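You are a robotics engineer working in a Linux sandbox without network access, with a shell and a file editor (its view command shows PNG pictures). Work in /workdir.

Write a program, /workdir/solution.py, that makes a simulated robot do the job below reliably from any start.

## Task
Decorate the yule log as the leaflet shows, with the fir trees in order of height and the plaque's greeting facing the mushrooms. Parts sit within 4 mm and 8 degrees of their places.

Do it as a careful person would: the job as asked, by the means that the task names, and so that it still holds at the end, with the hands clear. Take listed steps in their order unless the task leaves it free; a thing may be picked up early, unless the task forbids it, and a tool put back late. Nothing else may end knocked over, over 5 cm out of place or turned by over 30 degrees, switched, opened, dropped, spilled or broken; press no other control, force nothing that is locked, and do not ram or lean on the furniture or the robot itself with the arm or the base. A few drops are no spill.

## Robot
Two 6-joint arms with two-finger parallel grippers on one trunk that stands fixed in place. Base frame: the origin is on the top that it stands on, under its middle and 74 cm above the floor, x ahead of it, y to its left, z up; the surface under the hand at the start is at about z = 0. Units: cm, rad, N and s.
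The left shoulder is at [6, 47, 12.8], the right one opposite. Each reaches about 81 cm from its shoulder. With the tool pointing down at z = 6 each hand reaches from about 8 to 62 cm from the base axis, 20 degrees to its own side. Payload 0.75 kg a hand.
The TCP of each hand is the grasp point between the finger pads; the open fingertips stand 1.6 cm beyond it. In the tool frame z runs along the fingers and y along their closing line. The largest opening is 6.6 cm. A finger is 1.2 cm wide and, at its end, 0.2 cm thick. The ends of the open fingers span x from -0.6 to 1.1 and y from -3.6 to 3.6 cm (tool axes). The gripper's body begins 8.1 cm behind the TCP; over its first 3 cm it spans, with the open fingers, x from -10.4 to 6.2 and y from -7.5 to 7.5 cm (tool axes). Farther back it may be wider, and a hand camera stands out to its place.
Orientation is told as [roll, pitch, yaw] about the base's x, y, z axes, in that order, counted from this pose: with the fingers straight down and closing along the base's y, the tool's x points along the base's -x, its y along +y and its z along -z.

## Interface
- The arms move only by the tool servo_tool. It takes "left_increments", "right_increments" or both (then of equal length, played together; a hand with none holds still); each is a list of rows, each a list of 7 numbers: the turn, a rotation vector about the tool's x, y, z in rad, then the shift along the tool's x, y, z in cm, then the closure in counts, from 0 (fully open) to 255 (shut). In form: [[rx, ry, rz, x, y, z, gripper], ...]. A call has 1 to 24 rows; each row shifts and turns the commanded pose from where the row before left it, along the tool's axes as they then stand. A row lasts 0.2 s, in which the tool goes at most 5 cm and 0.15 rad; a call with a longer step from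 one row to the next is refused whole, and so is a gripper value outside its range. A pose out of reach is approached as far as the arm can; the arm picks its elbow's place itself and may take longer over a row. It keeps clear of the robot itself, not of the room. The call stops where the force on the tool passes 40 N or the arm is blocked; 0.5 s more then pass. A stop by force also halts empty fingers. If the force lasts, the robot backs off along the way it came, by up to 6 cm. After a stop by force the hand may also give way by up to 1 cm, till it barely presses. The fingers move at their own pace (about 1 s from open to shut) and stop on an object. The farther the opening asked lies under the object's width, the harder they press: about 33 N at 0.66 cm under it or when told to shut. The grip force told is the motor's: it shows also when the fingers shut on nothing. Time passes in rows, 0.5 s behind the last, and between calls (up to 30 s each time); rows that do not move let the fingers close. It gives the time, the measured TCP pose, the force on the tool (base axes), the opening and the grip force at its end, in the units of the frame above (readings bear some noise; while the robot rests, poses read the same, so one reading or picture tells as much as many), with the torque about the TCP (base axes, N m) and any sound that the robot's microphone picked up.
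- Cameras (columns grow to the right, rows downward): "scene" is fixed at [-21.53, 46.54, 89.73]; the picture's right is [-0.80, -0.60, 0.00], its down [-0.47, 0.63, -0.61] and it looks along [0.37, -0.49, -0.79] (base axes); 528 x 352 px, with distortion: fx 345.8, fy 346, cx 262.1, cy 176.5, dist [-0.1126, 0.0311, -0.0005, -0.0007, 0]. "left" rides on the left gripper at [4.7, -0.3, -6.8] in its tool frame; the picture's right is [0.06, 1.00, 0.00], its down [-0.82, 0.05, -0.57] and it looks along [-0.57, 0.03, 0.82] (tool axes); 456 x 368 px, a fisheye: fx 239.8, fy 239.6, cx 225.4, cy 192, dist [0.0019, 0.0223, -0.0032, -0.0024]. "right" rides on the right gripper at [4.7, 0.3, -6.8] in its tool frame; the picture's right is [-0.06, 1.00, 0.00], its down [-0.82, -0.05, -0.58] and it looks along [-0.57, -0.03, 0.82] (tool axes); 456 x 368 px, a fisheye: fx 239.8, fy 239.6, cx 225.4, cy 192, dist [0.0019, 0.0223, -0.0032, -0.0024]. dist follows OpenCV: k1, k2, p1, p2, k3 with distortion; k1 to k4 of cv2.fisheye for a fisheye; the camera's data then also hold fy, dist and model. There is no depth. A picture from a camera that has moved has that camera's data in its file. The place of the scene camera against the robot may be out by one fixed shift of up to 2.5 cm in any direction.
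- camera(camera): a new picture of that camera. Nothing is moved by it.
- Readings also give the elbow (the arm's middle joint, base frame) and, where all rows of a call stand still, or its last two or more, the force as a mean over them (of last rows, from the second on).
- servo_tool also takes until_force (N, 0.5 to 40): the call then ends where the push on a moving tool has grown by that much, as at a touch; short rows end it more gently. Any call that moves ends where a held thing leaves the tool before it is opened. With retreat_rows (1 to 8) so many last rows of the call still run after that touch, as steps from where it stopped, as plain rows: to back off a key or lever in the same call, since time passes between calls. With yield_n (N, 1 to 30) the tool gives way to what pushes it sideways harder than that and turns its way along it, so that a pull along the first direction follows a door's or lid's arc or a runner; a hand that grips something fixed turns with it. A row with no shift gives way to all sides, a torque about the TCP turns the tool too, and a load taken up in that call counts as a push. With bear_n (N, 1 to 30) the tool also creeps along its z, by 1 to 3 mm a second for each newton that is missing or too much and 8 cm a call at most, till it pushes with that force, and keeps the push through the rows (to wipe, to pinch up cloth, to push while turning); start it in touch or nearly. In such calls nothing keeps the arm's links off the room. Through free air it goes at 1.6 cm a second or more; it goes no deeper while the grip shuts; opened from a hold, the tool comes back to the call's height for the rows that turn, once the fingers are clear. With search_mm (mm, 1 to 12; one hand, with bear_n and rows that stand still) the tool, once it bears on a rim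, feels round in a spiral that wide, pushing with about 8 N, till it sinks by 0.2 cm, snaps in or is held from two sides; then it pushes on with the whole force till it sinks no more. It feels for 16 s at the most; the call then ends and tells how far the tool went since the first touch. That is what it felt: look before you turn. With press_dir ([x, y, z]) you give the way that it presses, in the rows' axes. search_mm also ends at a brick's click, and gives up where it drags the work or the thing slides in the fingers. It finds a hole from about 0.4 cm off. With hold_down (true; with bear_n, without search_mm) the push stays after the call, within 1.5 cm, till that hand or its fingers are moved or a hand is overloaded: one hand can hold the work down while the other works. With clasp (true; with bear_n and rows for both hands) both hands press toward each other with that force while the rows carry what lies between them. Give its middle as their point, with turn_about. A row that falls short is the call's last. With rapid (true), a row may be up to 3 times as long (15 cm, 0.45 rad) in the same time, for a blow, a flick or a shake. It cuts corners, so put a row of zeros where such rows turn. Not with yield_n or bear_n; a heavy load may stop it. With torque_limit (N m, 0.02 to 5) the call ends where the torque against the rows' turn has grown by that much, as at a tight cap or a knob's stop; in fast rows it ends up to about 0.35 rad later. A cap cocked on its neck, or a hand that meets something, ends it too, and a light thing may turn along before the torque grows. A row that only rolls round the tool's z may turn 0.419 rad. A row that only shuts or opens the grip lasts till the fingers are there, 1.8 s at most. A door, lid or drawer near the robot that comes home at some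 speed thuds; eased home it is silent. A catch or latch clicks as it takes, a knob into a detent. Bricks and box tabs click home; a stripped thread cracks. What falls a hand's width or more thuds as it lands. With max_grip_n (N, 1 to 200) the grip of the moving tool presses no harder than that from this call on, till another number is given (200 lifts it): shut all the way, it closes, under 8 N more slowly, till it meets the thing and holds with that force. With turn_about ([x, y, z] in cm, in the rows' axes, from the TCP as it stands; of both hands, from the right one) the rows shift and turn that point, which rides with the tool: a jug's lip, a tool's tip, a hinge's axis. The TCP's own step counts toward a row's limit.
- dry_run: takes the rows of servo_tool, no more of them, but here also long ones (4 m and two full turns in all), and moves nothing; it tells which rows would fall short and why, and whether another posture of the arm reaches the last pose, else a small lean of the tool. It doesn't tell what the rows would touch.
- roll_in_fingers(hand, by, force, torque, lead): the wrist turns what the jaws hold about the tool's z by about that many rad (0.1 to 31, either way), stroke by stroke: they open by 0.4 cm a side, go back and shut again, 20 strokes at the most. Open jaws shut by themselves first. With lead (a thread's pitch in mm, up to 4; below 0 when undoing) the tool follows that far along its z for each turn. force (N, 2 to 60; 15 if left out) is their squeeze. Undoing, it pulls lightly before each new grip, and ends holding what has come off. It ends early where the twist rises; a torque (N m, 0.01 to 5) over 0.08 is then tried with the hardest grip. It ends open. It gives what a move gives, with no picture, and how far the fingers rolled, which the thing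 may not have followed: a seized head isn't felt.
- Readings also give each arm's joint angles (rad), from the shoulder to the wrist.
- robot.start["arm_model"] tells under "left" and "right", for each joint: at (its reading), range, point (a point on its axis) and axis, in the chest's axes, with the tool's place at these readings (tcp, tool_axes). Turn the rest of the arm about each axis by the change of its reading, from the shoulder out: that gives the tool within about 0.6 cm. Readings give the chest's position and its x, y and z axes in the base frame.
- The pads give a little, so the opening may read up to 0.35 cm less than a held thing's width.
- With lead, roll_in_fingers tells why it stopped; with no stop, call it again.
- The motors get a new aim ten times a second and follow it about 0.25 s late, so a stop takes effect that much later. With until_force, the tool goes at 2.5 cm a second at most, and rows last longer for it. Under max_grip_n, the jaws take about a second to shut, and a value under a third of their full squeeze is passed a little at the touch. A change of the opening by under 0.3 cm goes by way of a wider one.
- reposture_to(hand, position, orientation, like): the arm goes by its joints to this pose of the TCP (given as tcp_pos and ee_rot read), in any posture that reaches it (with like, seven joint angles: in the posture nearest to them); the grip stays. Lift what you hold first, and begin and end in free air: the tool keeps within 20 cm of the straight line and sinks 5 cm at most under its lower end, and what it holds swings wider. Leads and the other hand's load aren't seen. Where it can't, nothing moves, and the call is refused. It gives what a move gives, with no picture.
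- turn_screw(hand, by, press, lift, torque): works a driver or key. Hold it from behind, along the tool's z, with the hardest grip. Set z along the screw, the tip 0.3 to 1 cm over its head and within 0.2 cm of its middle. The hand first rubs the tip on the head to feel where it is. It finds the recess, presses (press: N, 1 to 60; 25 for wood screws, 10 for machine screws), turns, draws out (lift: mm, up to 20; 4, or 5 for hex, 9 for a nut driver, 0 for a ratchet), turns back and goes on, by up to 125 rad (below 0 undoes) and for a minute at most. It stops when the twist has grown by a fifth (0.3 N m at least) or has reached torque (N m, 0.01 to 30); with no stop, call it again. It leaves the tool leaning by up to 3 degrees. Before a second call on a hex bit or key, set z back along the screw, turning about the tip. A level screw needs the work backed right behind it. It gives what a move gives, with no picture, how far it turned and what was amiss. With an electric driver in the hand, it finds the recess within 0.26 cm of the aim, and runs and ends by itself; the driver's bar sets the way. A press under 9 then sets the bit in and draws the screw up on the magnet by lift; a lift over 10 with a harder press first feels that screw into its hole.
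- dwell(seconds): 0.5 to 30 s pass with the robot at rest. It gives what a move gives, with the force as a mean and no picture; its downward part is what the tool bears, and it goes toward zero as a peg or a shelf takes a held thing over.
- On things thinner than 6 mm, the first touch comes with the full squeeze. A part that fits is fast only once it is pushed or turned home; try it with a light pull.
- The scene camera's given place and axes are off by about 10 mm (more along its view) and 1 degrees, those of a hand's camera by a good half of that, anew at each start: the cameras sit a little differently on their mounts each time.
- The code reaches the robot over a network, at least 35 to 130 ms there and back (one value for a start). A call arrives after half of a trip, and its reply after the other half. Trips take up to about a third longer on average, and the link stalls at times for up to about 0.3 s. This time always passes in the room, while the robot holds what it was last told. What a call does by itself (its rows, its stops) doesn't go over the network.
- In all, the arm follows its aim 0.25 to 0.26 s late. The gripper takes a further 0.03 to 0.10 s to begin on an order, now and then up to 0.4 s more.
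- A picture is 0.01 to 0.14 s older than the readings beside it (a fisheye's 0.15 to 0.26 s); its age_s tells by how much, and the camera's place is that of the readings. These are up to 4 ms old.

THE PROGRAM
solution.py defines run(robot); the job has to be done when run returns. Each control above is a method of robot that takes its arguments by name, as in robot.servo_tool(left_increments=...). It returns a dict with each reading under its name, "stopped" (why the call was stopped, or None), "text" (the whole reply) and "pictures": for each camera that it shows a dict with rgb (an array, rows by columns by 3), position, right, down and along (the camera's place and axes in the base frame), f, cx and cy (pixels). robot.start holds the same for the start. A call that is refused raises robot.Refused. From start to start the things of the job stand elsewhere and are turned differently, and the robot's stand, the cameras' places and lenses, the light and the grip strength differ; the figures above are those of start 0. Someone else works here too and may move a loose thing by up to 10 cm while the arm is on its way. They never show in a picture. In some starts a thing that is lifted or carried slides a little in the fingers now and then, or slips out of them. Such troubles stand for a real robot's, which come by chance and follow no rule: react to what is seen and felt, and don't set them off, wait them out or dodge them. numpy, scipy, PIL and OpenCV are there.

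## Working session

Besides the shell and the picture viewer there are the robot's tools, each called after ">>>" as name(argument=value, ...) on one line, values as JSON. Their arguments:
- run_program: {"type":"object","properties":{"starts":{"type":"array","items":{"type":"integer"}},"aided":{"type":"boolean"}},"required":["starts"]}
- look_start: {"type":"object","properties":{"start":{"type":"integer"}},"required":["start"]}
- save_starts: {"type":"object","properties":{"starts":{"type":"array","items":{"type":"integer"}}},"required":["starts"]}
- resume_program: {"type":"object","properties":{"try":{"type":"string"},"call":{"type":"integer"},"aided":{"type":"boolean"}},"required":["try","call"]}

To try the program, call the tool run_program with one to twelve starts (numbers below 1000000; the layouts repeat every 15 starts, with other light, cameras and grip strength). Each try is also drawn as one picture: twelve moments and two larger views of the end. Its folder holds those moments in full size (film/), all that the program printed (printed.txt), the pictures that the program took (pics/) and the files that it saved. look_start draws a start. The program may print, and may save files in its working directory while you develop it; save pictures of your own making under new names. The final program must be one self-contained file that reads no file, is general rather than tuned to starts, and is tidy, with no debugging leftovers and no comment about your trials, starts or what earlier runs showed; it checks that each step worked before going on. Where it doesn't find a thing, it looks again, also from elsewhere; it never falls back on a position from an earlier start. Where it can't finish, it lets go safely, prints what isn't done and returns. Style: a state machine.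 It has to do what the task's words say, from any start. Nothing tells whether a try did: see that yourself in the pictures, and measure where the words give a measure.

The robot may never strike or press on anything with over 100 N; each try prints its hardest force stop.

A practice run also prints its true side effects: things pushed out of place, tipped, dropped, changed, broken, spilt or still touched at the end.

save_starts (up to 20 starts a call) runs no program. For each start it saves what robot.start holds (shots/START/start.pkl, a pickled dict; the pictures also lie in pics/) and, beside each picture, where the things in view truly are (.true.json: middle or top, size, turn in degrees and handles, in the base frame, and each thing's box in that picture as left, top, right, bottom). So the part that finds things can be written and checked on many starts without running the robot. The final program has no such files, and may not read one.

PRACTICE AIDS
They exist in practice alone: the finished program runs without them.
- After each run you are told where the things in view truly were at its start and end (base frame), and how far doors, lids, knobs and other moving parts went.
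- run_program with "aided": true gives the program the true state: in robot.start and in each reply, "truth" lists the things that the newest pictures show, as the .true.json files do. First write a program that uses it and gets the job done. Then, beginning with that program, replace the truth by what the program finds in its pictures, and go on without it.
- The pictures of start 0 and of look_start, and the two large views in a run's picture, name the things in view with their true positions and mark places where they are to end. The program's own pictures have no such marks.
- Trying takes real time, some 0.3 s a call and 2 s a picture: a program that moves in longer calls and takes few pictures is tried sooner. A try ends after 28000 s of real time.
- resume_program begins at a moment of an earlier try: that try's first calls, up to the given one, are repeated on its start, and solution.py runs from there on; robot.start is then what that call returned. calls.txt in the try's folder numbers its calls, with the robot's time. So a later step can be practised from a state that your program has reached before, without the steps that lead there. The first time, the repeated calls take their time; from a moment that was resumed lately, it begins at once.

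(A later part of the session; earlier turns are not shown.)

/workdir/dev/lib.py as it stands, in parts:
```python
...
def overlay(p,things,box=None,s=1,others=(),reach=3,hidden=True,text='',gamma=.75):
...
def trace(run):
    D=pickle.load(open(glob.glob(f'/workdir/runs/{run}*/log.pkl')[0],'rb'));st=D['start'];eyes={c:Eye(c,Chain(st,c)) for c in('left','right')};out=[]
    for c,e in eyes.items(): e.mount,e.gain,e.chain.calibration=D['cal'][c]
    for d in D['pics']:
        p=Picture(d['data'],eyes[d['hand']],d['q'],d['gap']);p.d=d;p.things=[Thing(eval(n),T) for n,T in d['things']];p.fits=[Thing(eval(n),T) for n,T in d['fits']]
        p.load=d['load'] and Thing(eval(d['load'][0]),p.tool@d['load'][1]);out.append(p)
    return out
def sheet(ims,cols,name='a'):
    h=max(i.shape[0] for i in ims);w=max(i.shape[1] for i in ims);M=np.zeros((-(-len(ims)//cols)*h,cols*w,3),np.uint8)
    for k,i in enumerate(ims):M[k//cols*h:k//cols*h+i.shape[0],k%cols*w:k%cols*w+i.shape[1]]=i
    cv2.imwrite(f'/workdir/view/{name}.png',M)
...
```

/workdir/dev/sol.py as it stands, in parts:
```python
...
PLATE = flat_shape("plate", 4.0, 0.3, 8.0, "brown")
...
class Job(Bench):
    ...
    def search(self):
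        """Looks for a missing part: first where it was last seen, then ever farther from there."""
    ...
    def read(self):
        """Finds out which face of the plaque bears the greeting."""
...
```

```bash
cd /workdir && cat src/30_vision.py | sed -n 1,281p
```

```text
# ---------------------------------------------------------------- seeing

# How far a thing may be from where it is thought to be: three shifts and three turns.
ON_TABLE, IN_VIEW = (0.6, 0.6, 0.12, 0.004, 0.004, 0.05), (0.4, 0.4, 0.2, 0.004, 0.004, 0.02)
IN_PLACE, OUT_OF_PLACE = (0.1, 0.1, 0.08, 0.015, 0.015, 0.015), (0.4, 0.4, 0.5, 0.12, 0.12, 0.08)


class Picture:
    """A picture of a hand's camera, with the colours balanced so that the table is grey."""

    def __init__(self, data, eye, q, gap):
        self.eye, self.q, self.gap = eye, q, gap
        self.raw = data["rgb"].astype(np.float32)
        self.focal, self.centre = np.array([data["f"], data["fy"]]), np.array([data["cx"], data["cy"]])
        self.bend = np.r_[1.0, data["dist"]]
        self.size = np.array(self.raw.shape[1::-1])
        self.refresh()

    def refresh(self):
        """Takes up the camera's present calibration."""
        self.tool = self.eye.chain.true_pose(self.q)
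        self.pose = self.tool @ self.eye.mount
        self.fingers = fingers_of(self.tool, self.gap)
        self.rgb = cv2.GaussianBlur(self.raw * self.eye.gain.astype(np.float32), (0, 0), 0.7)
        self.layers = {}

    def layer(self, colour):
        if colour not in self.layers:
            self.layers[colour] = colour_layer(self.rgb, colour).astype(np.float32)
        return self.layers[colour]

    def project(self, points):
        local = apply(inverse(self.pose), points)
        off = np.hypot(local[..., 0], local[..., 1]) + 1e-9
        angle = np.minimum(np.arctan2(off, local[..., 2]), 1.5)
        scale = angle * np.polyval(self.bend[::-1], angle ** 2) / off
        return self.centre + self.focal * local[..., :2] * scale[..., None]

    def rays(self, pixels):
        flat = (np.asarray(pixels, float) - self.centre) / self.focal
        off = np.linalg.norm(flat, axis=-1, keepdims=True) + 1e-9
        angle = off
        for _ in range(6):
            angle = off / np.polyval(self.bend[::-1], angle ** 2)
        return np.concatenate([flat / off * np.sin(angle), np.cos(angle)], axis=-1) @ self.pose[:3, :3].T

    def on_level(self, pixels, height):
        rays = self.rays(pixels)
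        return self.pose[:3, 3] + rays * ((height - self.pose[2, 3]) / np.minimum(rays[..., 2:], -1e-3))

    def shows(self, pixels, margin=4):
        inside = np.all((pixels > margin) & (pixels < self.size - 1 - margin), axis=-1)
        return inside & (np.linalg.norm(pixels - self.centre, axis=-1) < 250 - margin)

    def first_met(self, pixels, things):
        """The distance, the thing's number and the colour of what each pixel's ray meets first."""
        rays = self.rays(pixels)
        depth, owner = np.full(len(rays), np.inf), np.full(len(rays), -1)
        colour = np.full(len(rays), None)
        for number, thing in enumerate(things):
            eye, local = apply(inverse(thing.pose), self.pose[:3, 3]), rays @ thing.pose[:3, :3]
            for solid in thing.shape.solids:
                met = solid.depth(eye, local)
                nearer = met < depth
                depth[nearer], owner[nearer], colour[nearer] = met[nearer], number, solid.colour
        return depth, owner, colour

    def sees(self, points, things=()):
        """Which points lie in the picture with nothing in front of them."""
        pixels = self.project(points)
        depth = self.first_met(pixels, [*self.fingers, *things])[0]
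        return self.shows(pixels) & (depth > np.linalg.norm(points - self.pose[:3, 3], axis=1) - 0.2)


def sample(image, pixels):
    flat = pixels.reshape(-1, pixels.shape[-2], 2).astype(np.float32)
    values = cv2.remap(image, flat[..., 0], flat[..., 1], cv2.INTER_CUBIC, borderMode=cv2.BORDER_REPLICATE)
    return values.reshape(pixels.shape[:-1] + image.shape[2:])


class Edges:
    """The points on a thing's outline and marks that a picture should show, in the thing's frame."""

    def __init__(self, picture, thing, others=(), spacing=4.0, hidden=True, plain=False):
        self.picture = picture
        eye = apply(inverse(thing.pose), picture.pose[:3, 3])
        parts = [(*solid.outline(eye, spacing / picture.focal[0]), solid.colour)
                 for solid in thing.shape.solids if solid.colour]
        parts = [(*part[:3], np.full(len(part[0]), part[3], object), np.ones(len(part[0]), bool)) for part in parts]
        if thing.shape.marks:
            parts.append((*thing.shape.marks, np.zeros(len(thing.shape.marks[0]), bool)))
        points, tangents, outward, colours, outline = (np.concatenate(column) for column in zip(*parts))
        pixels = picture.project(apply(thing.pose, points))
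        along = picture.project(apply(thing.pose, points + 0.01 * tangents)) - pixels
        normals = unit(along[:, ::-1] * (1, -1))
        away = picture.project(apply(thing.pose, points + 0.01 * unit(outward))) - pixels
        normals *= np.sign((normals * away).sum(axis=1, keepdims=True))
        keep = picture.shows(pixels)
        if hidden and keep.any():
            k = np.flatnonzero(keep)
            things = [thing, *picture.fingers, *others]
            probes = np.concatenate([pixels[k] + by * normals[k] for by in (-1.5, 0.5, 3.0)])
            depth, owner, colour = (v.reshape(3, -1) for v in picture.first_met(probes, things))
            distance = np.linalg.norm(points[k] - eye, axis=1)
            inside = (owner[0] == 0) & (colour[0] == colours[k])
            clear = np.all((depth[1:] > distance - np.where(owner[1:] == 0, 0.9, 0.1)) & (colour[1:] != colours[k]), axis=0)
            clear &= (colours[k] != "not gold") | (colour[2] == "gold")
            open_mark = np.all((depth > distance - 1.2) & ((owner == 0) | (depth > distance)), axis=0)
            keep[k] = np.where(outline[k], inside & clear, open_mark)
        self.points, self.colours = points[keep], np.where(plain, "any", colours[keep])
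        self.pixels, self.normals = pixels[keep], normals[keep]
        self.distances = np.linalg.norm(self.points - eye, axis=1)

    def across(self, pixels):
        """Each point's own layer at the given pixels (points along the last axis but one)."""
        values = np.zeros(pixels.shape[:-1])
        for colour in set(self.colours):
            k = self.colours == colour
            values[..., k] = sample(self.picture.layer(colour), pixels[..., k, :])
        return values

    def measure(self, reach):
        """How many pixels outward, up to reach, each edge truly lies, and whether it was found."""
        if not len(self.points):
            return np.zeros(0), np.zeros(0, bool)
        steps = np.arange(-reach - 3, reach + 3.01, 0.5)
        pixels = self.pixels + steps[:, None, None] * self.normals
        rgb, share = sample(self.picture.rgb, pixels), self.across(pixels)
        slope = np.linalg.norm(rgb[2:] - rgb[:-2], axis=-1)[3:-3]
        fall = np.maximum(share[:-8] - share[8:], share[2:-6] - share[6:-2]) + (self.colours == "any")
        steps = steps[4:-4]
        before, here, after = slope[:-2], slope[1:-1], slope[2:]
        good = (here >= before) & (here >= after) & (here > 2.5) & (fall[1:-1] > 0.25)
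        score = good * fall[1:-1] * np.sqrt(here) * np.exp(-0.5 * (steps[1:-1, None] / reach) ** 2)
        best = score.argmax(axis=0), np.arange(len(self.points))
        bend = np.minimum(before[best] - 2 * here[best] + after[best], -1e-6)
        return steps[1:-1][best[0]] + 0.25 * (before[best] - after[best]) / bend, score[best] > 0

    def agreement(self, poses, slack):
        """For each pose of the thing, from -1 to 1, how well the colours change within slack of its edges."""
        if len(self.points) < 5:
            return np.zeros(len(poses))
        scores, by = [], np.maximum(2.0, 0.8 * slack * self.picture.focal[0] / self.distances)[:, None]
        for chunk in np.array_split(poses, 1 + len(poses) // 2000):
            pixels = self.picture.project(np.einsum("kij,nj->kni", chunk[:, :3, :3], self.points) + chunk[:, None, :3, 3])
            fall = self.across(pixels - by * self.normals) - self.across(pixels + by * self.normals)
            scores.append((fall * self.picture.shows(pixels)).mean(axis=1))
        return np.concatenate(scores)


class Fit:
    """A thing's pose drawn onto its edges in a picture.

    spread says how far the pose may be from the given one, as six deviations or their covariance: shifts and
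    turns along the axes of the pivot, which is the thing's own pose if none is given.
    A plain fit takes edges of any colour.
    """

    def __init__(self, picture, thing, spread, reaches=(8, 5, 3, 2), others=(), pivot=None, hidden=True, plain=False):
        self.picture, self.shape, self.others = picture, thing.shape, others
        self.pivot = thing.pose if pivot is None else pivot
        self.local = inverse(self.pivot) @ thing.pose
        stiffness = np.linalg.inv(spread if np.ndim(spread) == 2 else variances(spread))
        self.twist = np.zeros(6)
        for reach in reaches:
            edges = Edges(picture, Thing(thing.shape, self.moved(self.twist)), others, hidden=hidden, plain=plain)
            offsets, found = edges.measure(reach)
            points, normals = edges.points[found], edges.normals[found]
            seen = edges.pixels[found] + offsets[found, None] * normals

            def misses(twist):
                return ((picture.project(apply(self.moved(twist), points)) - seen) * normals).sum(axis=1)

            miss = misses(self.twist)
            J = np.array([(misses(self.twist + 1e-5 * axis) - miss) / 1e-5 for axis in np.eye(6)]).T
            step = np.zeros(6)
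            for scale in np.maximum(reach / np.array([1.0, 2.0, 3.0, 4.0]), 0.5):
                weight = 1 / (1 + ((miss + J @ step) / scale) ** 2) / (2 * scale) ** 2
                self.information = J.T @ (J * weight[:, None])
                self.doubt = np.linalg.inv(self.information + stiffness)
                step = -self.doubt @ (J.T @ (weight * miss) + stiffness @ self.twist)
            self.twist = self.twist + step
        self.pose = self.moved(self.twist)
        self.from_camera = inverse(picture.pose) @ self.pose
        self.expected = len(edges.points)
        self.matched = int((np.abs(miss + J @ step) < 1.3).sum())
        self.share = self.matched / max(self.expected, 1)

    def moved(self, twist):
        return self.pivot @ from_twist(twist) @ self.local

    def holds(self, count=12, share=0.55):
        """Whether enough of the outline lies on edges of its colour; where sheen spoils that, other edges count too."""
        return self.matched >= count and (self.share >= share or (self.share >= 0.6 * share and self.cover() > 0.8))

    def cover(self):
        """The share of the outline that lies on edges of any colour."""
        offsets, found = Edges(self.picture, Thing(self.shape, self.pose), self.others, plain=True).measure(2)
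        return (found & (np.abs(offsets) < 1.3)).sum() / max(len(found), 1)

    def confirmed(self, cover):
        """Whether that share of the outline lies on edges, and enough of those have the thing's colour."""
        coloured = Fit(self.picture, Thing(self.shape, self.pose), IN_PLACE, (2,), self.others)
        return self.cover() > cover and coloured.holds(6, 0.4)


def fit_either(picture, thing, others, pivot, narrow, wide):
    """The fit, by colours or plain, that lies best on the edges; one in the wide spread has to be clearly better."""
    options = [(Fit(picture, thing, spread, reaches, others, pivot, plain=plain), handicap + 0.015 * plain)
               for spread, reaches, handicap in ((narrow, (7, 4, 3, 2), 0.0), (wide, (14, 10, 6, 4, 3, 2), 0.09))
               for plain in (False, True)]
    return max(options, key=lambda option: option[0].cover() - option[1])[0]


def slid(pictures, thing, reach, step, turns=(0.0,), others=()):
    """The pose, of those slid and turned on the table around the thing's, that suits the pictures best."""
    slides = np.arange(-reach, reach + 1e-6, step)
    best, best_pose = -1.0, thing.pose
    for turn in turns:
        turned = Thing(thing.shape, pose(thing.pose[:3, 3], (0, 0, turn)) @ shifted(thing.pose, -thing.pose[:3, 3]))
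        poses = np.array([shifted(turned.pose, (x, y, 0)) for x in slides for y in slides])
        scores = sum(Edges(picture, turned, others, spacing=6.0).agreement(poses, step) for picture in pictures)
        if scores.max() > best:
            best, best_pose = scores.max(), poses[scores.argmax()]
    return best_pose, best / len(pictures)


def blobs(picture, colour, height, level=0.5):
    """The patches of a colour, largest first, each as its points on the level of that height."""
    mask = cv2.morphologyEx((picture.layer(colour) > level).astype(np.uint8), cv2.MORPH_OPEN, np.ones((3, 3)))
    count, labels, stats, _ = cv2.connectedComponentsWithStats(mask)
    out = []
    for label in 1 + np.argsort(-stats[1:, cv2.CC_STAT_AREA]):
        if stats[label, cv2.CC_STAT_AREA] >= 20:
            out.append(picture.on_level(np.argwhere(labels == label)[:, ::-1], height))
    return out


class Eye:
    """A hand's camera: its place on the hand and its colour balance."""

    MOUNTS = {"left": [4.522, -0.289, -6.846, -0.4932, -0.4657, 1.4595],
              "right": [4.532, 0.29, -6.85, -0.4741, -0.503, 1.574]}

    def __init__(self, name, chain):
        self.name, self.chain = name, chain
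        self.mount = from_twist(self.MOUNTS[name])
        self.gain = np.ones(3)

    def calibrate(self, pictures):
        self.balance(pictures)
        self.find_mount(pictures)
        for picture in pictures:
            picture.refresh()

    def balance(self, pictures):
        """Takes the table, the commonest thing around the robot's foot, for grey."""
        floor = np.array([(x, y, 0) for x in range(0, 24) for y in range(-36, 37)], float)
        colours = np.vstack([sample(p.raw, p.project(floor[p.sees(floor)])[None])[0] for p in pictures
                             if p.sees(floor).any()])
        plain = colours[(np.ptp(colours, axis=1) < 0.25 * colours.max(axis=1)) & (colours.min(axis=1) > 45)]
        self.gain = TABLE_GREY / np.median(plain, axis=0)

    def find_mount(self, pictures):
        """Finds the camera's place on the hand from the open fingers' edges."""
        nominal = from_twist(self.MOUNTS[self.name])
        spread = np.array([0.4, 0.4, 0.5, 0.008, 0.008, 0.008])
        information, pull = np.diag(1 / spread ** 2), np.zeros(6)
        fits = []
        for picture in pictures:
            self.mount = nominal
            picture.refresh()
            fingers = Thing(finger_edges(FULL_GAP), picture.tool)
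            fits.append(Fit(picture, fingers, spread, (40, 30, 20, 12, 8, 5, 3, 2, 2), pivot=picture.pose, hidden=False))
        for fit in fits:
            if fit.matched > 0.8 * max(other.matched for other in fits):
                information += fit.information
                pull += (fit.information + np.diag(1 / spread ** 2)) @ fit.twist
        self.mount = nominal @ inverse(from_twist(np.linalg.solve(information, pull)))
```

```bash
cd /workdir; cat > dev/st1.py <<'EOF'
import re,glob,numpy as np
np.set_printoptions(precision=2,suppress=True,linewidth=200)
for f in sorted(glob.glob('/workdir/runs/0[24][06]_*/trace.txt')+glob.glob('/workdir/runs/037_*/trace.txt')):
    L=open(f).read().split('\n');state=seat='';ho=False;out=[];n=0
    for l in L:
        if l.startswith('=='):
            w=l.split();state=w[1];seat=' '.join(w[2:w.index('cpu')])
            if state=='fetch': ho=False;n=0
            if state=='hand_over': ho=True
        if ('plate' in seat or 'plaque' in seat):
            m=re.search(r'pic \d+ (\w+).*tilt (\d+) onlog \[(.*)\]',l)
            if m: hand,tilt,tr=m.group(1),int(m.group(2)),np.array(m.group(3).split(),float)
            if m and state=='verify' : out.append(f'end({tr[0]:.1f},{tr[2]:.1f},{tilt})') if abs(tr[0]-2.6)>.25 or tilt>2 else None
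            m=re.search(r'=> onlog \[(.*)\] lean (.*)',l)
            if m and state=='insert':
                b=np.array(m.group(1).split(),float);n+=1
                out.append(f"{seat[:2]}{'H' if ho else ''}{hand[0]}{n} {10*(b[0]-tr[0]):.0f},{10*(b[2]-tr[2]):.0f},{float(m.group(2))-tilt:.0f}")
    print(f.split('/')[3],' | '.join(out))
EOF
python3 dev/st1.py; cat dev/show.py | head -40; sed -n 150,218p src/15_shapes.py
```

```text
020_start51 riHr1 1,-1,-0 | lel1 0,-1,0 | pll1 0,1,0
020_start52 riHr1 0,1,-4 | riHr2 -1,3,-8 | riHr3 -1,3,-9 | riHr4 -0,3,-8 | riHr5 -1,3,-9 | riHr6 -1,3,-9 | riHr7 -1,4,-8 | riHr8 -1,3,-8 | rir1 -0,0,-0 | pll1 -1,0,-0
020_start53 riHr1 0,-1,0 | lel1 0,-1,0 | pll1 0,-0,1
020_start54 riHr1 1,-0,-1 | lel1 0,0,0 | pll1 -139,1,-0 | pll1 -1,1,0
020_start55 riHr1 0,0,-0 | lel1 0,-1,-0 | pll1 -1,-0,0
020_start56 riHr1 1,-1,-0 | lel1 -0,0,-0 | pll1 -0,0,-1
020_start57 riHr1 1,0,-0 | lel1 1,-0,-0 | pll1 -0,-0,-0
020_start58 riHr1 1,0,-0 | lel1 1,-0,-0 | pll1 -1,1,-0
020_start59 riHr1 0,-1,-0 | end(2.5,4.8,3) | lel1 0,-0,0 | pll1 -0,1,-0
020_start60 riHr1 2,-1,1 | lel1 0,-1,-0 | pll1 -0,1,0
020_start61 riHr1 2,-1,-0 | lel1 1,-0,0 | pll1 -0,0,0
020_start62 riHr1 0,-1,-0 | lel1 1,-1,-0 | pll1 0,1,-0 | pll2 -0,1,0
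026_start0 
026_start1 
037_start63 riHr1 2,-0,-0 | lel1 0,-1,-0 | pll1 1,1,-0
037_start64 riHr1 1,-0,-0 | end(2.6,4.8,3) | lel1 1,-0,0 | pll1 1,0,-0
037_start65 riHr1 1,0,-3 | riHr2 1,-1,-0 | lel1 1,-1,-0 | pll1 -1,1,1
037_start66 riHr1 1,-1,-0 | lel1 1,-0,-0 | pll1 0,1,2
037_start67 riHr1 1,-0,-0 | lel1 1,-1,-1 | pll1 0,1,-1
037_start68 riHr1 1,-1,-0 | lel1 0,-0,-0 | pll1 0,1,0
037_start69 riHr1 1,-1,-0 | lel1 1,-0,-0 | pll1 -141,-0,0 | pll1 0,6,5 | pll2 1,1,-0
037_start70 riHr1 2,-1,-0 | lel1 0,-0,-0 | pll1 -0,1,0
037_start71 riHr1 -6,1,-1 | riHr2 0,-0,-0 | lel1 0,-1,-0 | pll1 -1,1,1 | pll2 -0,1,0
037_start72 riHr1 0,-1,-0 | lel1 1,-1,0 | pll1 -1,1,0
037_start74 riHr1 2,-1,-0 | lel1 0,-1,0 | pll1 -91,0,0 | pll1 -0,2,0
046_start114 riHr1 -6,0,-1 | end(3.4,5.5,10) | lel1 -0,-1,0 | pll1 -141,1,-1 | pll1 -1,1,-0 | rir1 1,-1,1
046_start116 riHr1 1,-1,-0 | end(2.7,4.8,3) | lel1 0,-0,-0 | pll1 -0,1,0
046_start123 riHr1 1,-1,-0 | lel1 0,-0,0 | pll1 -0,0,0
# show.py run cols scale x0,y0,x1,y1|full  n n n ... (negative n: no overlay)
from lib import *
P=trace(sys.argv[1]);box=None if sys.argv[4]=='full' else tuple(map(int,sys.argv[4].split(',')));s=float(sys.argv[3])
sheet([overlay(P[abs(n)],P[n].fits if n>=0 else [],box,s,text=f"{abs(n)} {P[abs(n)].d['state']}") for n in map(int,sys.argv[5:])],int(sys.argv[2]))

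def flat_shape(kind, half, half_thickness, height, colour):
    """A hand sees it edge on, so its corners are marked: they tell how it lies between the fingers."""
    marks = [mark for side in (-1, 1) for z, way, layer in ((0, -1, colour), (height, 1, "any"))
             for mark in line_marks((side * half, -half_thickness / 2, z), (side * half, half_thickness / 2, z),
                                    12, (side, 0, way), layer)]
    return Shape(kind, [box(half, half_thickness, (0, height), colour)], marks)


def tree_shape(tiers):
    radii, levels = 0.435 + 0.327 * np.arange(tiers)[::-1], PEG + 0.93 * np.arange(tiers + 1)
    solids = [lathe([(r - 0.11, low), (r - 0.03, low + 0.03), (r, low + 0.11), (r, high - 0.11), (r - 0.03, high - 0.03),
                     (r - 0.11, high)], "green") for r, low, high in zip(radii, levels, levels[1:])]
    solids.append(lathe([(0.15, 0), (0.33, 0.35), (0.33, PEG)], "peg", sides=16))
    return Shape("tree", solids, bulk=[lathe([(radii[0], PEG), (radii[0], levels[1]), (0.44, levels[-1])], sides=12),
                                       solids[-1]])


PEG = 2.73
LOG = log_shape()
PLATE = flat_shape("plate", 4.0, 0.3, 8.0, "brown")
PLAQUE = flat_shape("plaque", 3.05, 0.25, 4.2, "ivory")
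TREES = [tree_shape(tiers) for tiers in (6, 5, 4)]
STEM = Shape("stem", [lathe([(0.93, 0), (1.04, 0.15), (1.04, 1.63), (0.51, 2.54)], "cream"),
                      lathe([(0.51, 2.54), (0.51, 3.13), (0.42, 3.28)], "cream", sides=16)])
CAP = Shape("cap", [lathe([(1.67, 0), (1.7, 0.1), (1.7, 0.88), (1.44, 1.41), (0.8, 1.8)], "red")])
CAP_RIM = 0.5 * UP
RACK_PITCH, RACK_FLOOR, BLOCK_PITCH = 5.5, 0.6, 6.6
RACK = Shape("rack", [box(4.5, 8.0, (0, RACK_FLOOR), "pale")]
             + [box(4.0, (k * RACK_PITCH - 0.85, k * RACK_PITCH + 0.85), (RACK_FLOOR, 1.8), "pale") for k in (-1, 0, 1)])
BLOCK = Shape("block", [box(3.0, 9.5, (0, 3.0), "wood")])
LEAFLET = Shape("leaflet", [Solid([(x + back, y, z) for x, z in ((0, 0), (7.7, 29)) for back in (0, 0.5) for y in (-21, 21)]),
                            box((0, 13.6), 21, (0, 0.4))],
                line_marks((0, -20.5, 0), (0, 20.5, 0), 40, (-1, 0, 0), "pale")
                + [mark for side in (-1, 1) for a, b in (((0.1, 0.4), (2.15, 8)), ((0.5, 0.2), (13, 0.2)))
                   for mark in line_marks((a[0], 21 * side, a[1]), (b[0], 21 * side, b[1]), 14, (0, side, 0), "pale")])
MAST_POLE = apply(pose((0.7, 0, 6), (0, np.radians(-17), 0)), lathe([(2.0, 0), (2.0, 60)], sides=12).corners)
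MAST = Shape("mast", [lathe([(4.9, 0), (4.9, 4.4)], "any"), box(3.4, 3.4, (4.4, 6.3)), box(2.8, 2.8, (6.3, 11.5)),
                      Solid(MAST_POLE)])
ARM_BASE = Shape("arm base", [lathe([(r, 0), (r, top)], sides=16) for r, top in ((11.0, 2), (7.0, 17))])
WALL = Shape("wall", [box((43.8, 50), 70, (0, 70))])

# A finger in the tool's frame, y counted outward from its pad: the wedge, then the root.
FINGER_WAIST = [(1.8, 0.3, -3), (1.8, 2.35, -3), (-2.0, 0.4, -3), (-2.0, 2.5, -3)]
FINGER_PIECES = [FINGER_WAIST + list(itertools.product((-0.18, 0.82), (0, 0.2), (1.62,))),
                 FINGER_WAIST + [(2.7, 0.5, -4), (2.7, 2.9, -4), (-3.0, 0.6, -4.5), (-3.0, 2.9, -4.5),
                                 (2.2, 0.5, -6.3), (2.2, 3, -6.3), (-2.6, 0.6, -7), (-2.6, 3, -7)]]
FINGERS = {side: Shape("finger", [Solid(np.multiply(piece, (1, side, 1))) for piece in FINGER_PIECES])
           for side in (-1, 1)}
PALM = Shape("palm", [box((-3.0, 2.6), 7.8, (-9.6, -6.9)), box(3.7, 3.5, (-13.5, -8.3)),
                      lathe([(4.3, -22.5), (4.3, -13)], sides=12), box((-11.9, -3.5), 2.6, (-13.6, -9)),
                      box((2.5, 6.3), 1.2, (-8.9, -6.7))])


def fingers_of(tool, gap):
    return [Thing(shape, tool @ pose((0, side * gap / 2, 0))) for side, shape in FINGERS.items()]


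def finger_edges(gap):
    """The sharp edges of the open fingers, by which a camera's place on the hand is found."""
    marks = []
    for side in (-1, 1):
        def at(x, y, z):
            return x, side * (gap / 2 + y), z
        marks += line_marks(at(0.833, 0.237, 1.414), at(1.430, 1.569, -1.591), 16, (1, side, 0), "dark")
        marks += line_marks(at(-0.280, 0.017, 1.295), at(-2.388, 0.605, -4.512), 24, (0, -side, 0), "dark")
        marks += line_marks(at(0.666, 0.013, 1.605), at(-0.034, 0.013, 1.601), 6, (0, -side, 0), "dark")
    return Shape("finger edges", [box(0.01, 0.01, 0.01)], marks)
```

```bash
cd /workdir/dev && cat lib.py | head -80; python3 show.py 046_start114 5 2.2 160,0,320,260 23 24 25 26 27 -23 -24 -25 -26 -27
```

```text
import pickle,warnings,sys,time;sys.path.insert(0,'/workdir/dev')
from sol import *
import sol
from geo import grid
np.set_printoptions(precision=2,suppress=True,linewidth=170)
def overlay(p,things,box=None,s=1,others=(),reach=3,hidden=True,text='',gamma=.75):
    if box is None: box=(0,0,456,368)
    if len(box)==3:
        c=p.project(np.array(box[0]));box=(int(np.clip(c[0]-box[1],0,456-2*box[1])),int(np.clip(c[1]-box[2],0,368-2*box[2])),box[1],box[2]);box=(box[0],box[1],box[0]+2*box[2],box[1]+2*box[3])
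    im=np.clip(255*(np.clip(p.raw*p.eye.gain/255,0,1))**gamma,0,255).astype(np.uint8)
    im=cv2.resize(np.ascontiguousarray(im[box[1]:box[3],box[0]:box[2],::-1]),None,fx=s,fy=s,interpolation=cv2.INTER_CUBIC)
    for t in things:
        e=Edges(p,t,[o for o in list(things)+list(others) if o is not t],hidden=hidden);d,f=e.measure(reach)
        for u,dd,ff in zip(e.pixels,d,f):
            cv2.circle(im,tuple(np.round(((u-box[:2]+.5)*s-.5)*16).astype(int).tolist()),int(16*(.6 if s<2 else 1.1)),(255,255,0) if ff and abs(dd)<1.3 else (0,140,255) if ff else (255,0,255),-1,cv2.LINE_AA,4)
    cv2.putText(im,text,(2,11),0,.4,(0,255,255))
    return im
def survey(s,run='007'):
    st,L=pickle.load(open(f'/workdir/runs/{run}_start{s}/log.pkl','rb'))
    eyes={c:Eye(c,Chain(st,c)) for c in('left','right')};P={c:[] for c in eyes};truth={}
    for t,c,r,l in L:
        p=Picture(r['pictures'][c],eyes[c],l['q'],l['gap']);p.tag=t;p.truth=r['truth'];P[c].append(p)
        for x in r['truth']: truth[(x['name'],tuple(x['centre']))]=x
    return eyes,P,list(truth.values())
from scipy.spatial import cKDTree
def allpts(shape,eye,sp):
    P=[s.outline(eye,sp)[0] for s in shape.solids if s.colour]
    if shape.marks:P.append(shape.marks[0].astype(float))
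    return np.vstack(P)
def bundle(build,G,keys,views,reaches=(3,3,2,2,2),prior=.5):
    """views: dicts p,pose(prior),spread,others; x=twist"""
    for v in views: v.setdefault('x',np.zeros(6))
    for h in reaches:
        sh=build(G);alt=[build({**G,k:G[k]+2e-3}) for k in keys];nk=len(keys);A=np.eye(nk)/prior**2;b=np.zeros(nk);rs=[]
        for v in views:
            p=v['p'];mv=lambda x:v['pose']@from_twist(x);T=mv(v['x']);e=Edges(p,Thing(sh,T),v.get('others',()),spacing=3.);d,f=e.measure(h)
            if f.sum()<8: v['K']=None;continue
            X,n,r=e.points[f].astype(float),e.normals[f],-d[f];eye=apply(inverse(T),p.pose[:3,3]);u=e.pixels[f];J=[]
            for a in alt:
                Y=allpts(a,eye,3/p.focal[0]);dd,i=cKDTree(Y).query(X);J.append(np.where(dd<.03,((p.project(apply(T,Y[i]))-u)*n).sum(1)/2e-3,0))
            J=np.array(J).T;K=np.array([((p.project(apply(mv(v['x']+1e-5*a),X))-u)*n).sum(1)/1e-5 for a in np.eye(6)]).T
            w=1/(1+(r/max(h/4,.5))**2);S=1/np.square(v['spread']);H=np.linalg.inv(K.T@(K*w[:,None])+np.diag(S));B=J.T@(K*w[:,None]);g=-K.T@(w*r)-S*v['x']
            A+=J.T@(J*w[:,None])-B@H@B.T;b+=-J.T@(w*r)-B@H@g;v['K']=(H,B,g);rs.append(r)
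        x=np.linalg.solve(A,b)
        for k,dx in zip(keys,x):G[k]+=dx
        for v in views:
            if v['K']: H,B,g=v['K'];v['x']=v['x']+H@(g-B.T@x)
    sd=np.sqrt(np.diag(np.linalg.inv(A)))
    print('med',round(np.median(abs(np.concatenate(rs))),3),' '.join(f'{k}={G[k]:.3f}({s:.3f})' for k,s in zip(keys,sd)))
def calibrated(s):
    eyes,P,tr=survey(s);C=pickle.load(open('/workdir/dev/cal.pkl','rb'))[s]
    for c,e in eyes.items():
        e.mount,e.gain,e.chain.calibration=C[c]
        for p in P[c]:p.refresh()
    return eyes,P,tr,C['log']
def true_things(tr):
    out=[]
    for x in tr:
        n=x['name'];c=x['centre'];y=np.radians(x['yaw']);z=x['foot_top_z'][0]
        sh={'chocolate end plate':PLATE,'greeting plaque':PLAQUE,'tall fir tree':TREES[0],'medium fir tree':TREES[1],'small fir tree':TREES[2],'mushroom stem':STEM,'mushroom cap':CAP,'yule log':LOG,'tree block':BLOCK,'chocolate rack':RACK,'yule log leaflet':LEAFLET}[n]
        T=flat_pose(c[0],c[1],y+(0 if sh is PLAQUE else np.pi/2),z)
        if sh is LEAFLET:T=T@pose((-6.8,0,0))
        out.append(Thing(sh,T))
    return out
def oldrun(run,s):
    eyes,P,tr,lg=calibrated(s);out=[]
    for d in pickle.load(open(f'/workdir/runs/{run}/log.pkl','rb')):
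        c=d[1]
        if c=='scene' or len(d)<4 or not d[3]:continue
        e=eyes[c];r=d[3];read=pose(r[c+"_tcp_pos"],Rotation.from_euler("xyz",r[c+"_ee_rot"]).as_rotvec())
        q=e.chain.solve(read@TOOL_DOWN,np.array(r[c+"_joint angles"])[JOINTS]);p=Picture(d[2]['pictures'][c],e,q,r[c+'_finger_gap']);p.tag=d[0];out.append(p)
    return out,true_things(tr)
def wire(im,p,t,box=(0,0),s=1,col=(0,255,0)):
    eye=apply(inverse(t.pose),p.pose[:3,3])
    for so in t.shape.solids:
        for u in p.project(apply(t.pose,so.outline(eye,3/240/s)[0])):
            if abs(u).max()<600: cv2.circle(im,tuple(np.round((u-box[:2]+.5)*s-.5).astype(int).tolist()),0 if s<2 else 1,col,-1)
    return im
import json,glob
def layout(s):
```

```bash
cd /workdir/dev && sed -n 80,140p lib.py; ls -t *.png /workdir/*.png /tmp/*.png 2>/dev/null | head -3
```

```text
def layout(s):
    st=pickle.load(open(f'/workdir/shots/{s}/start.pkl','rb'));seen={}
    for f in glob.glob(f'/workdir/shots/{s}/pics/*.true.json'):
        d=json.load(open(f))
        for x in (d if isinstance(d,list) else d.get('things',d)): seen[(x['name'],tuple(x['centre']))]=x
    return st,true_things(seen.values())
def trace(run):
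    D=pickle.load(open(glob.glob(f'/workdir/runs/{run}*/log.pkl')[0],'rb'));st=D['start'];eyes={c:Eye(c,Chain(st,c)) for c in('left','right')};out=[]
    for c,e in eyes.items(): e.mount,e.gain,e.chain.calibration=D['cal'][c]
    for d in D['pics']:
        p=Picture(d['data'],eyes[d['hand']],d['q'],d['gap']);p.d=d;p.things=[Thing(eval(n),T) for n,T in d['things']];p.fits=[Thing(eval(n),T) for n,T in d['fits']]
        p.load=d['load'] and Thing(eval(d['load'][0]),p.tool@d['load'][1]);out.append(p)
    return out
def sheet(ims,cols,name='a'):
    h=max(i.shape[0] for i in ims);w=max(i.shape[1] for i in ims);M=np.zeros((-(-len(ims)//cols)*h,cols*w,3),np.uint8)
    for k,i in enumerate(ims):M[k//cols*h:k//cols*h+i.shape[0],k%cols*w:k%cols*w+i.shape[1]]=i
    cv2.imwrite(f'/workdir/view/{name}.png',M)
def boxwire(im,p,T,solid,box,s,col=(0,255,0)):
    c=apply(T,solid.corners)
    for a,b in solid.ends:
        u=(p.project(np.linspace(c[a],c[b],12))-box[:2]+.5)*s-.5
        cv2.polylines(im,[np.round(u*16).astype(np.int32)],False,col,1,cv2.LINE_AA,4)
    return im
def plot(series,size=230,step=5,title=''):
    im=np.full((size,size,3),255,np.uint8);X=np.concatenate([s[0] for s in series]);Y=np.concatenate([s[1] for s in series]);lo=np.array([X.min(),Y.min()]);sp=np.array([np.ptp(X),np.ptp(Y)])+1e-9
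    f=lambda x,y:(int(8+(x-lo[0])/sp[0]*(size-16)),int(size-8-(y-lo[1])/sp[1]*(size-16)))
    for g in np.arange(-200,200,step):
        c=(120,)*3 if g==0 else (225,)*3;cv2.line(im,(f(g,0)[0],0),(f(g,0)[0],size),c);cv2.line(im,(0,f(0,g)[1]),(size,f(0,g)[1]),c)
    for x,y,col,line in series:
        P=[f(a,b) for a,b in zip(x,y)]
        for u in P:cv2.circle(im,u,2,col,-1)
        if line:cv2.polylines(im,[np.array(P)],False,col,1,cv2.LINE_AA)
    cv2.putText(im,title,(3,12),0,.4,(0,0,0));cv2.rectangle(im,(0,0),(size-1,size-1),(0,0,0));return im
def topview(things,extra=(),s=8,axes=(1,0),size=(110,56)):
    "map seen from above: y to the left, x up"
    im=np.full((size[1]*s,size[0]*s,3),255,np.uint8)
    def px(P):
        return np.round(np.c_[size[0]/2-P[:,1],48-P[:,0]]*s).astype(np.int32)
    for t,col in [(t,(0,0,0)) for t in things]+[(t,(0,0,255)) for t in extra]:
        for so in t.shape.bulk: cv2.polylines(im,[cv2.convexHull(px(apply(t.pose,so.corners)))],True,col,1,cv2.LINE_AA)
    return im
def held():
    seqs,ver,cal=pickle.load(open('/workdir/dev/held.pkl','rb'));eyes={}
    for name,(st,C) in cal.items():
        for c in('left','right'):
            e=eyes[name,c]=Eye(c,Chain(st,c));e.mount,e.gain,e.chain.calibration=C[c]
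    def pic(item):
        name,n,d=item;p=Picture(d['data'],eyes[name,d['hand']],d['q'],d['gap']);p.d=d;p.tag=f'{name[-2:]}/{n}';p.things=[Thing(eval(k),T) for k,T in d['things']];p.fits=[Thing(eval(k),T) for k,T in d['fits']]
        return p
    return seqs,ver,pic
m123.png
```

View /workdir/view/a.png

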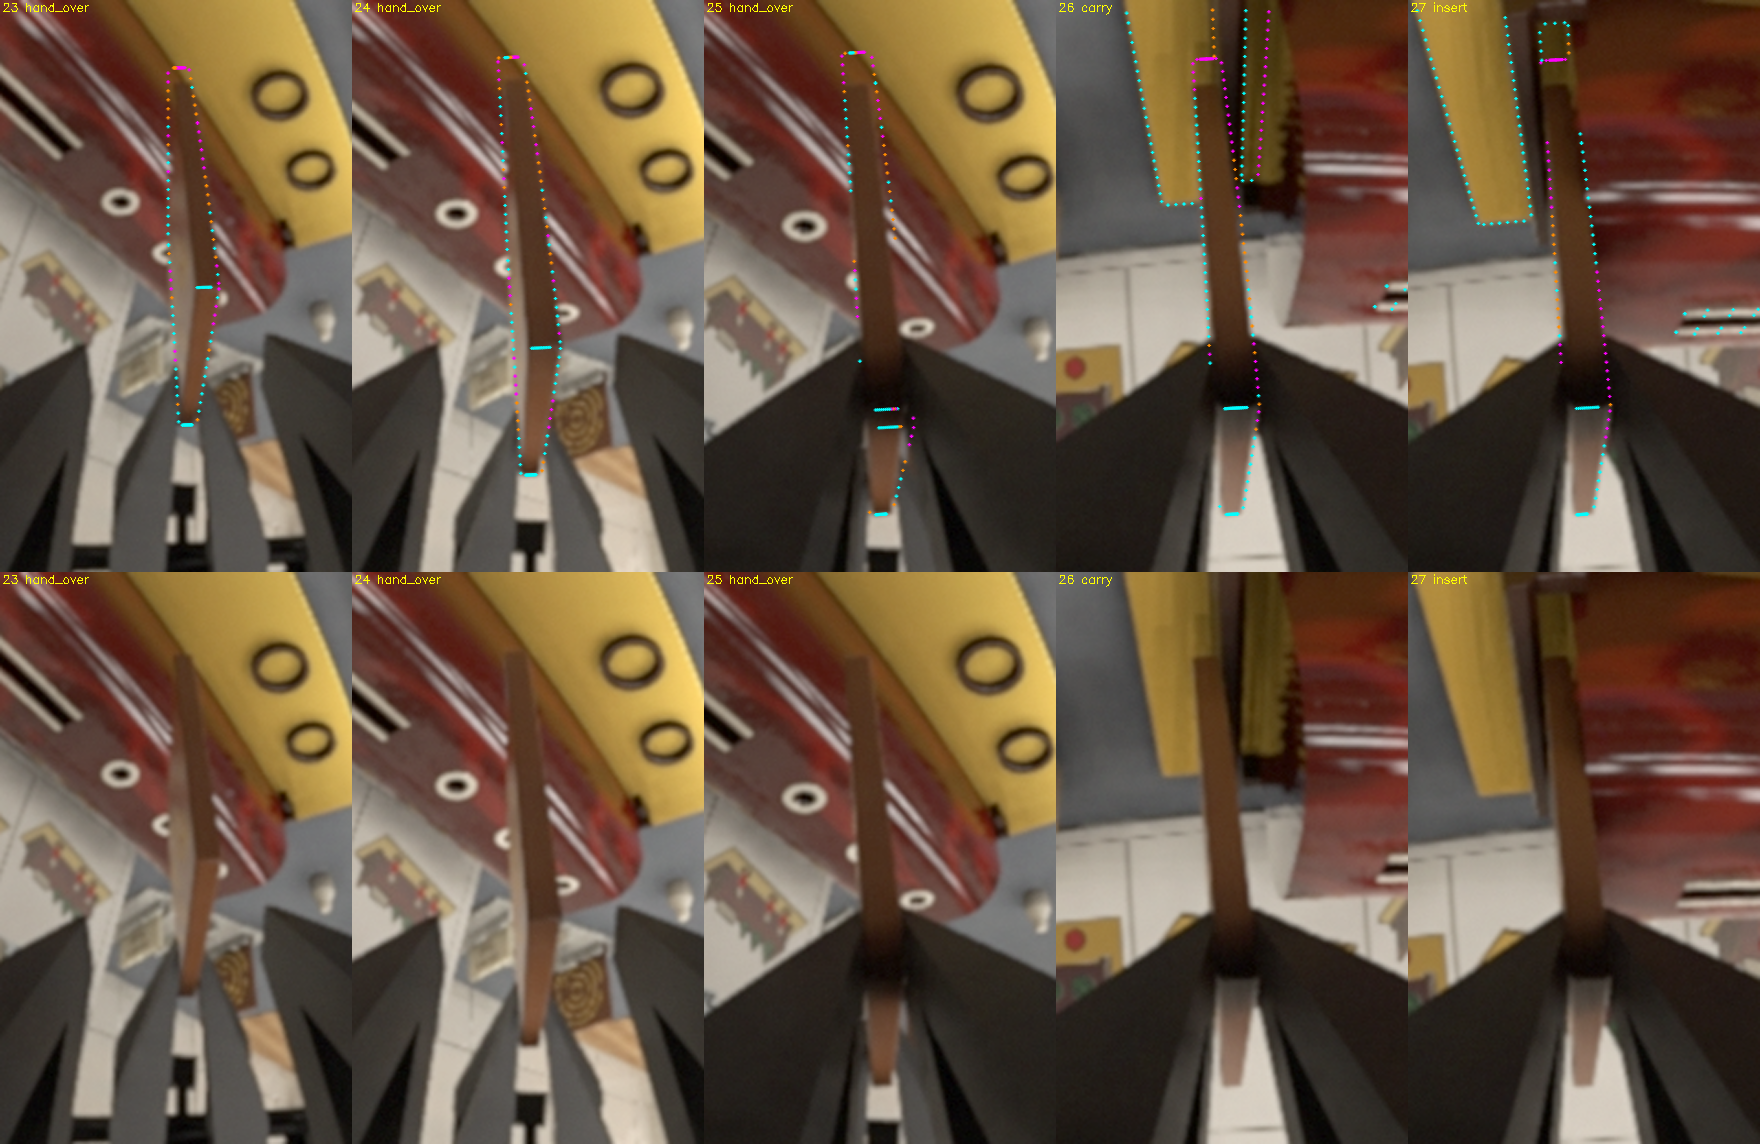

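```bash
cd /workdir && for s in 65 71; do echo "## $s"; awk '/^== hand_over/{n++} /^== verify/{m++} n==1&&m==0' runs/037_start$s/trace.txt | cut -c1-165 | sed 's/  */ /g' | grep -v "move\|fit log" | head -34; done; cd dev; python3 - <<'EOF'
from lib import *
ims=[]
for r in ('037_start65','037_start71'):
    P=trace(r);k=[i for i,p in enumerate(P) if p.d['state']=='hand_over' and p.d['hand']=='right'][0]
    ims+=[overlay(P[n],[f for f in P[n].fits if f.shape is PLATE][-1:],(170,0,310,260),2.0,text=f"{r[-2:]} {n} {P[n].d['state']}") for n in range(k,k+5)]
sheet(ims,5)
EOF
```

```text
## 65
== hand_over right end plate cpu 22 t 141.0
 pic 22 left tcp [17.13 -1.77 19.54] gap 0.5 believed [15.34 -5. 15.27] truth plate [15.7, -5.0, 15.0] yaw -29.0 tilt 2
 fit plate 75/83 mm [-1.03 0.16 0.02] deg [-1.18 0.22 0.05]
 fit plate 80/83 mm [-1.09 0.2 0.1 ] deg [-1.2 0.14 0. ]
 fit plate 75/83 mm [-1.06 0.16 0.09] deg [-1.21 0.3 0.04]
 fit plate 79/83 mm [-1.11 0.24 0.16] deg [-1.24 0.25 -0.08]
 pic 23 right tcp [12.6 -9.98 22.97] gap 2.78 believed [16.27 32.5 4.88] truth plate [17.6, 27.2, 4.6] yaw -79.0 tilt 0
 fit plate 103/115 mm [ 2.55 -0.97 -1.1 ] deg [-0.09 -0.26 -0.19]
 pic 24 right tcp [13.29 -8.84 20.83] gap 2.78 believed [16.27 32.5 4.88] truth plate [17.6, 27.2, 4.6] yaw -79.0 tilt 0
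 fit plate 109/128 mm [ 1.16 0.32 -0.12] deg [-0.18 -0.19 0.21]
 pic 25 right tcp [13.62 -8.17 19.61] gap 0.51 believed [15.29 -5.31 15.28] truth plate [15.8, -5.0, 15.0] yaw -29.0 tilt 2
 fit plate 61/115 mm [ 0.89 -0.06 -0.7 ] deg [-0.03 0.04 -0.24]
 fit plate 78/112 mm [-0.02 0.05 0.91] deg [-0.04 -0.28 -0.25]
 fit plate 77/107 mm [-5.04 -0.07 1.8 ] deg [-0.27 2.43 -0.32]
 fit plate 97/107 mm [-5.11 -0.01 1.92] deg [-0.16 2.43 -0.31]
== carry right end plate cpu 23 t 169.1
 pic 26 right tcp [ 14.27 -16.25 11.63] gap 0.51 believed [ 18.61 -16.28 7.98] truth plate [19.0, -16.2, 7.7] yaw -91.0 tilt 10 onlog [ 2.5 -14. 7.7]
 fit plate 78/109 mm [-0.22 0.04 0.34] deg [ 0.15 -0.04 0.18]
 fit plate 97/108 mm [-0.25 0.06 0.4 ] deg [ 0.14 -0.06 0.18]
 fit plate 76/108 mm [-1.84 0.07 -0.45] deg [0.18 1.35 0.15]
 fit plate 98/106 mm [-1.85 0.1 -0.43] deg [0.22 1.35 0.18]
 => onlog [ 2.61 -13.96 7.82] lean 6.8
== insert right end plate cpu 24 t 177.3
 pic 27 right tcp [ 14.09 -15.19 10.89] gap 0.51 believed [ 18.48 -15.2 7.23] truth plate [18.9, -15.1, 7.0] yaw -90.0 tilt 10 onlog [ 2.4 -12.9 7. ]
 fit plate 75/101 mm [-0.12 0.15 0.19] deg [ 0.17 -0.01 0.11]
 fit plate 93/101 mm [-0.11 0.07 0.19] deg [ 0.31 -0.02 0.01]
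 fit plate 77/102 mm [-1.72 0.17 -0.83] deg [0.17 1.5 0.11]
 fit plate 94/101 mm [-1.69 0.16 -0.83] deg [ 0.42 1.48 -0.03]
 => onlog [ 2.46 -12.88 7.05] lean 6.9
== show right end plate cpu 25 t 211.0
 pic 28 left tcp [14.14 13.64 24.95] gap 6.59 believed [16.27 32.5 4.88] truth plate [17.6, 27.2, 4.6] yaw -79.0 tilt 0 onlog [ 1.1 29.4 4.6]
 fit plate 91/114 mm [4.32 1.18 4.05] deg [-0.05 -2.96 -0.56]
 fit plate 94/112 mm [4.15 0.48 4.3 ] deg [-0.2 -2.62 -0.23]
 fit plate 90/114 mm [4.38 1.2 4.05] deg [-0.03 4.93 -0.61]
## 71
== hand_over right end plate cpu 25 t 142.4
 pic 22 left tcp [16.54 -2.09 19.09] gap 0.51 believed [14.97 -5. 15.26] truth plate [14.5, -5.1, 14.6] yaw -29.0 tilt 1
 fit plate 73/93 mm [ 0.93 -0.35 1.77] deg [-1.13 -0.26 0.2 ]
 fit plate 84/94 mm [ 1.06 -0.34 1.92] deg [-1.19 0.2 0.14]
 fit plate 79/92 mm [ 2.53 -0.27 3.1 ] deg [-1.38 -0.51 0.05]
 fit plate 89/91 mm [ 2.69 -0.27 3.07] deg [-1.35 -0.11 0.02]
 pic 23 right tcp [ 12.33 -10.2 22.67] gap 2.79 believed [16.74 34.85 4.7 ] truth plate [18.4, 29.9, 4.6] yaw -72.0 tilt 0
 fit plate 92/108 mm [ 7.03 -0.48 -1.14] deg [-0.2 -0.93 -0.17]
 pic 24 right tcp [12.71 -9.2 20.36] gap 2.79 believed [16.74 34.85 4.7 ] truth plate [18.4, 29.9, 4.6] yaw -72.0 tilt 0
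 fit plate 105/120 mm [2.52 0.35 1.06] deg [-0.06 -0.19 -0.17]
 pic 25 right tcp [12.97 -8.62 19.24] gap 0.49 believed [14.58 -5.83 14.98] truth plate [14.6, -5.1, 14.8] yaw -29.0 tilt 1
 fit plate 58/103 mm [-0.61 -0.22 -0.57] deg [ 0.18 0.11 -0.32]
 fit plate 78/103 mm [-0.4 -0.47 -1. ] deg [-0.27 0.24 -0.5 ]
 fit plate 64/103 mm [-1. -0.2 -0.89] deg [ 0.19 0.54 -0.39]
 fit plate 79/102 mm [-0.53 -0.42 -1.61] deg [-0.27 0.7 -0.61]
== carry right end plate cpu 26 t 176.8
 pic 26 right tcp [ 15.95 -16.51 11.67] gap 0.49 believed [ 19.67 -16.55 7.98] truth plate [20.1, -16.4, 7.8] yaw -91.0 tilt 8 onlog [ 3.6 -14.2 7.8]
 fit plate 76/113 mm [-0.26 0.07 0.05] deg [-0.15 0.09 0.46]
 fit plate 94/113 mm [-0.33 0.03 0.15] deg [-0.03 0.07 0.34]
 fit plate 75/112 mm [-0.57 0.02 0.47] deg [-0.18 0.05 0.66]
 fit plate 90/110 mm [-0.66 -0.01 0.61] deg [-0.07 0.03 0.44]
 => onlog [ 3.01 -14.21 7.85] lean 6.8
== insert right end plate cpu 27 t 184.3
 pic 27 right tcp [ 15.35 -15.13 10.72] gap 0.49 believed [ 19.09 -15.18 7.03] truth plate [19.5, -15.1, 6.8] yaw -91.0 tilt 8 onlog [ 3. -12.9 6.8]
 fit plate 65/105 mm [-0.06 -0.06 0.07] deg [0.16 0.03 0.15]
 fit plate 91/105 mm [-0.11 -0.1 0.14] deg [0.29 0.01 0.09]
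 fit plate 65/105 mm [-0.2 -0.06 0.29] deg [0.22 0.03 0.21]
 fit plate 90/105 mm [-0.28 -0.09 0.4 ] deg [ 0.38 -0. 0.13]
 => onlog [ 2.36 -12.92 6.89] lean 6.8
== show right end plate cpu 27 t 216.0
 pic 28 left tcp [14.14 13.45 25.24] gap 6.58 believed [16.74 34.85 4.7 ] truth plate [18.4, 29.9, 4.6] yaw -72.0 tilt 0 onlog [ 1.9 32.1 4.6]
 fit plate 85/112 mm [-3.28 0.26 7.82] deg [ 0.33 -0.3 -0.39]
 fit plate 102/112 mm [-2.83 0.15 7.85] deg [ 0.25 -0.71 -0.51]
 fit plate 79/112 mm [-1.56 0.25 7.53] deg [-0.02 6.34 -0.46]
```

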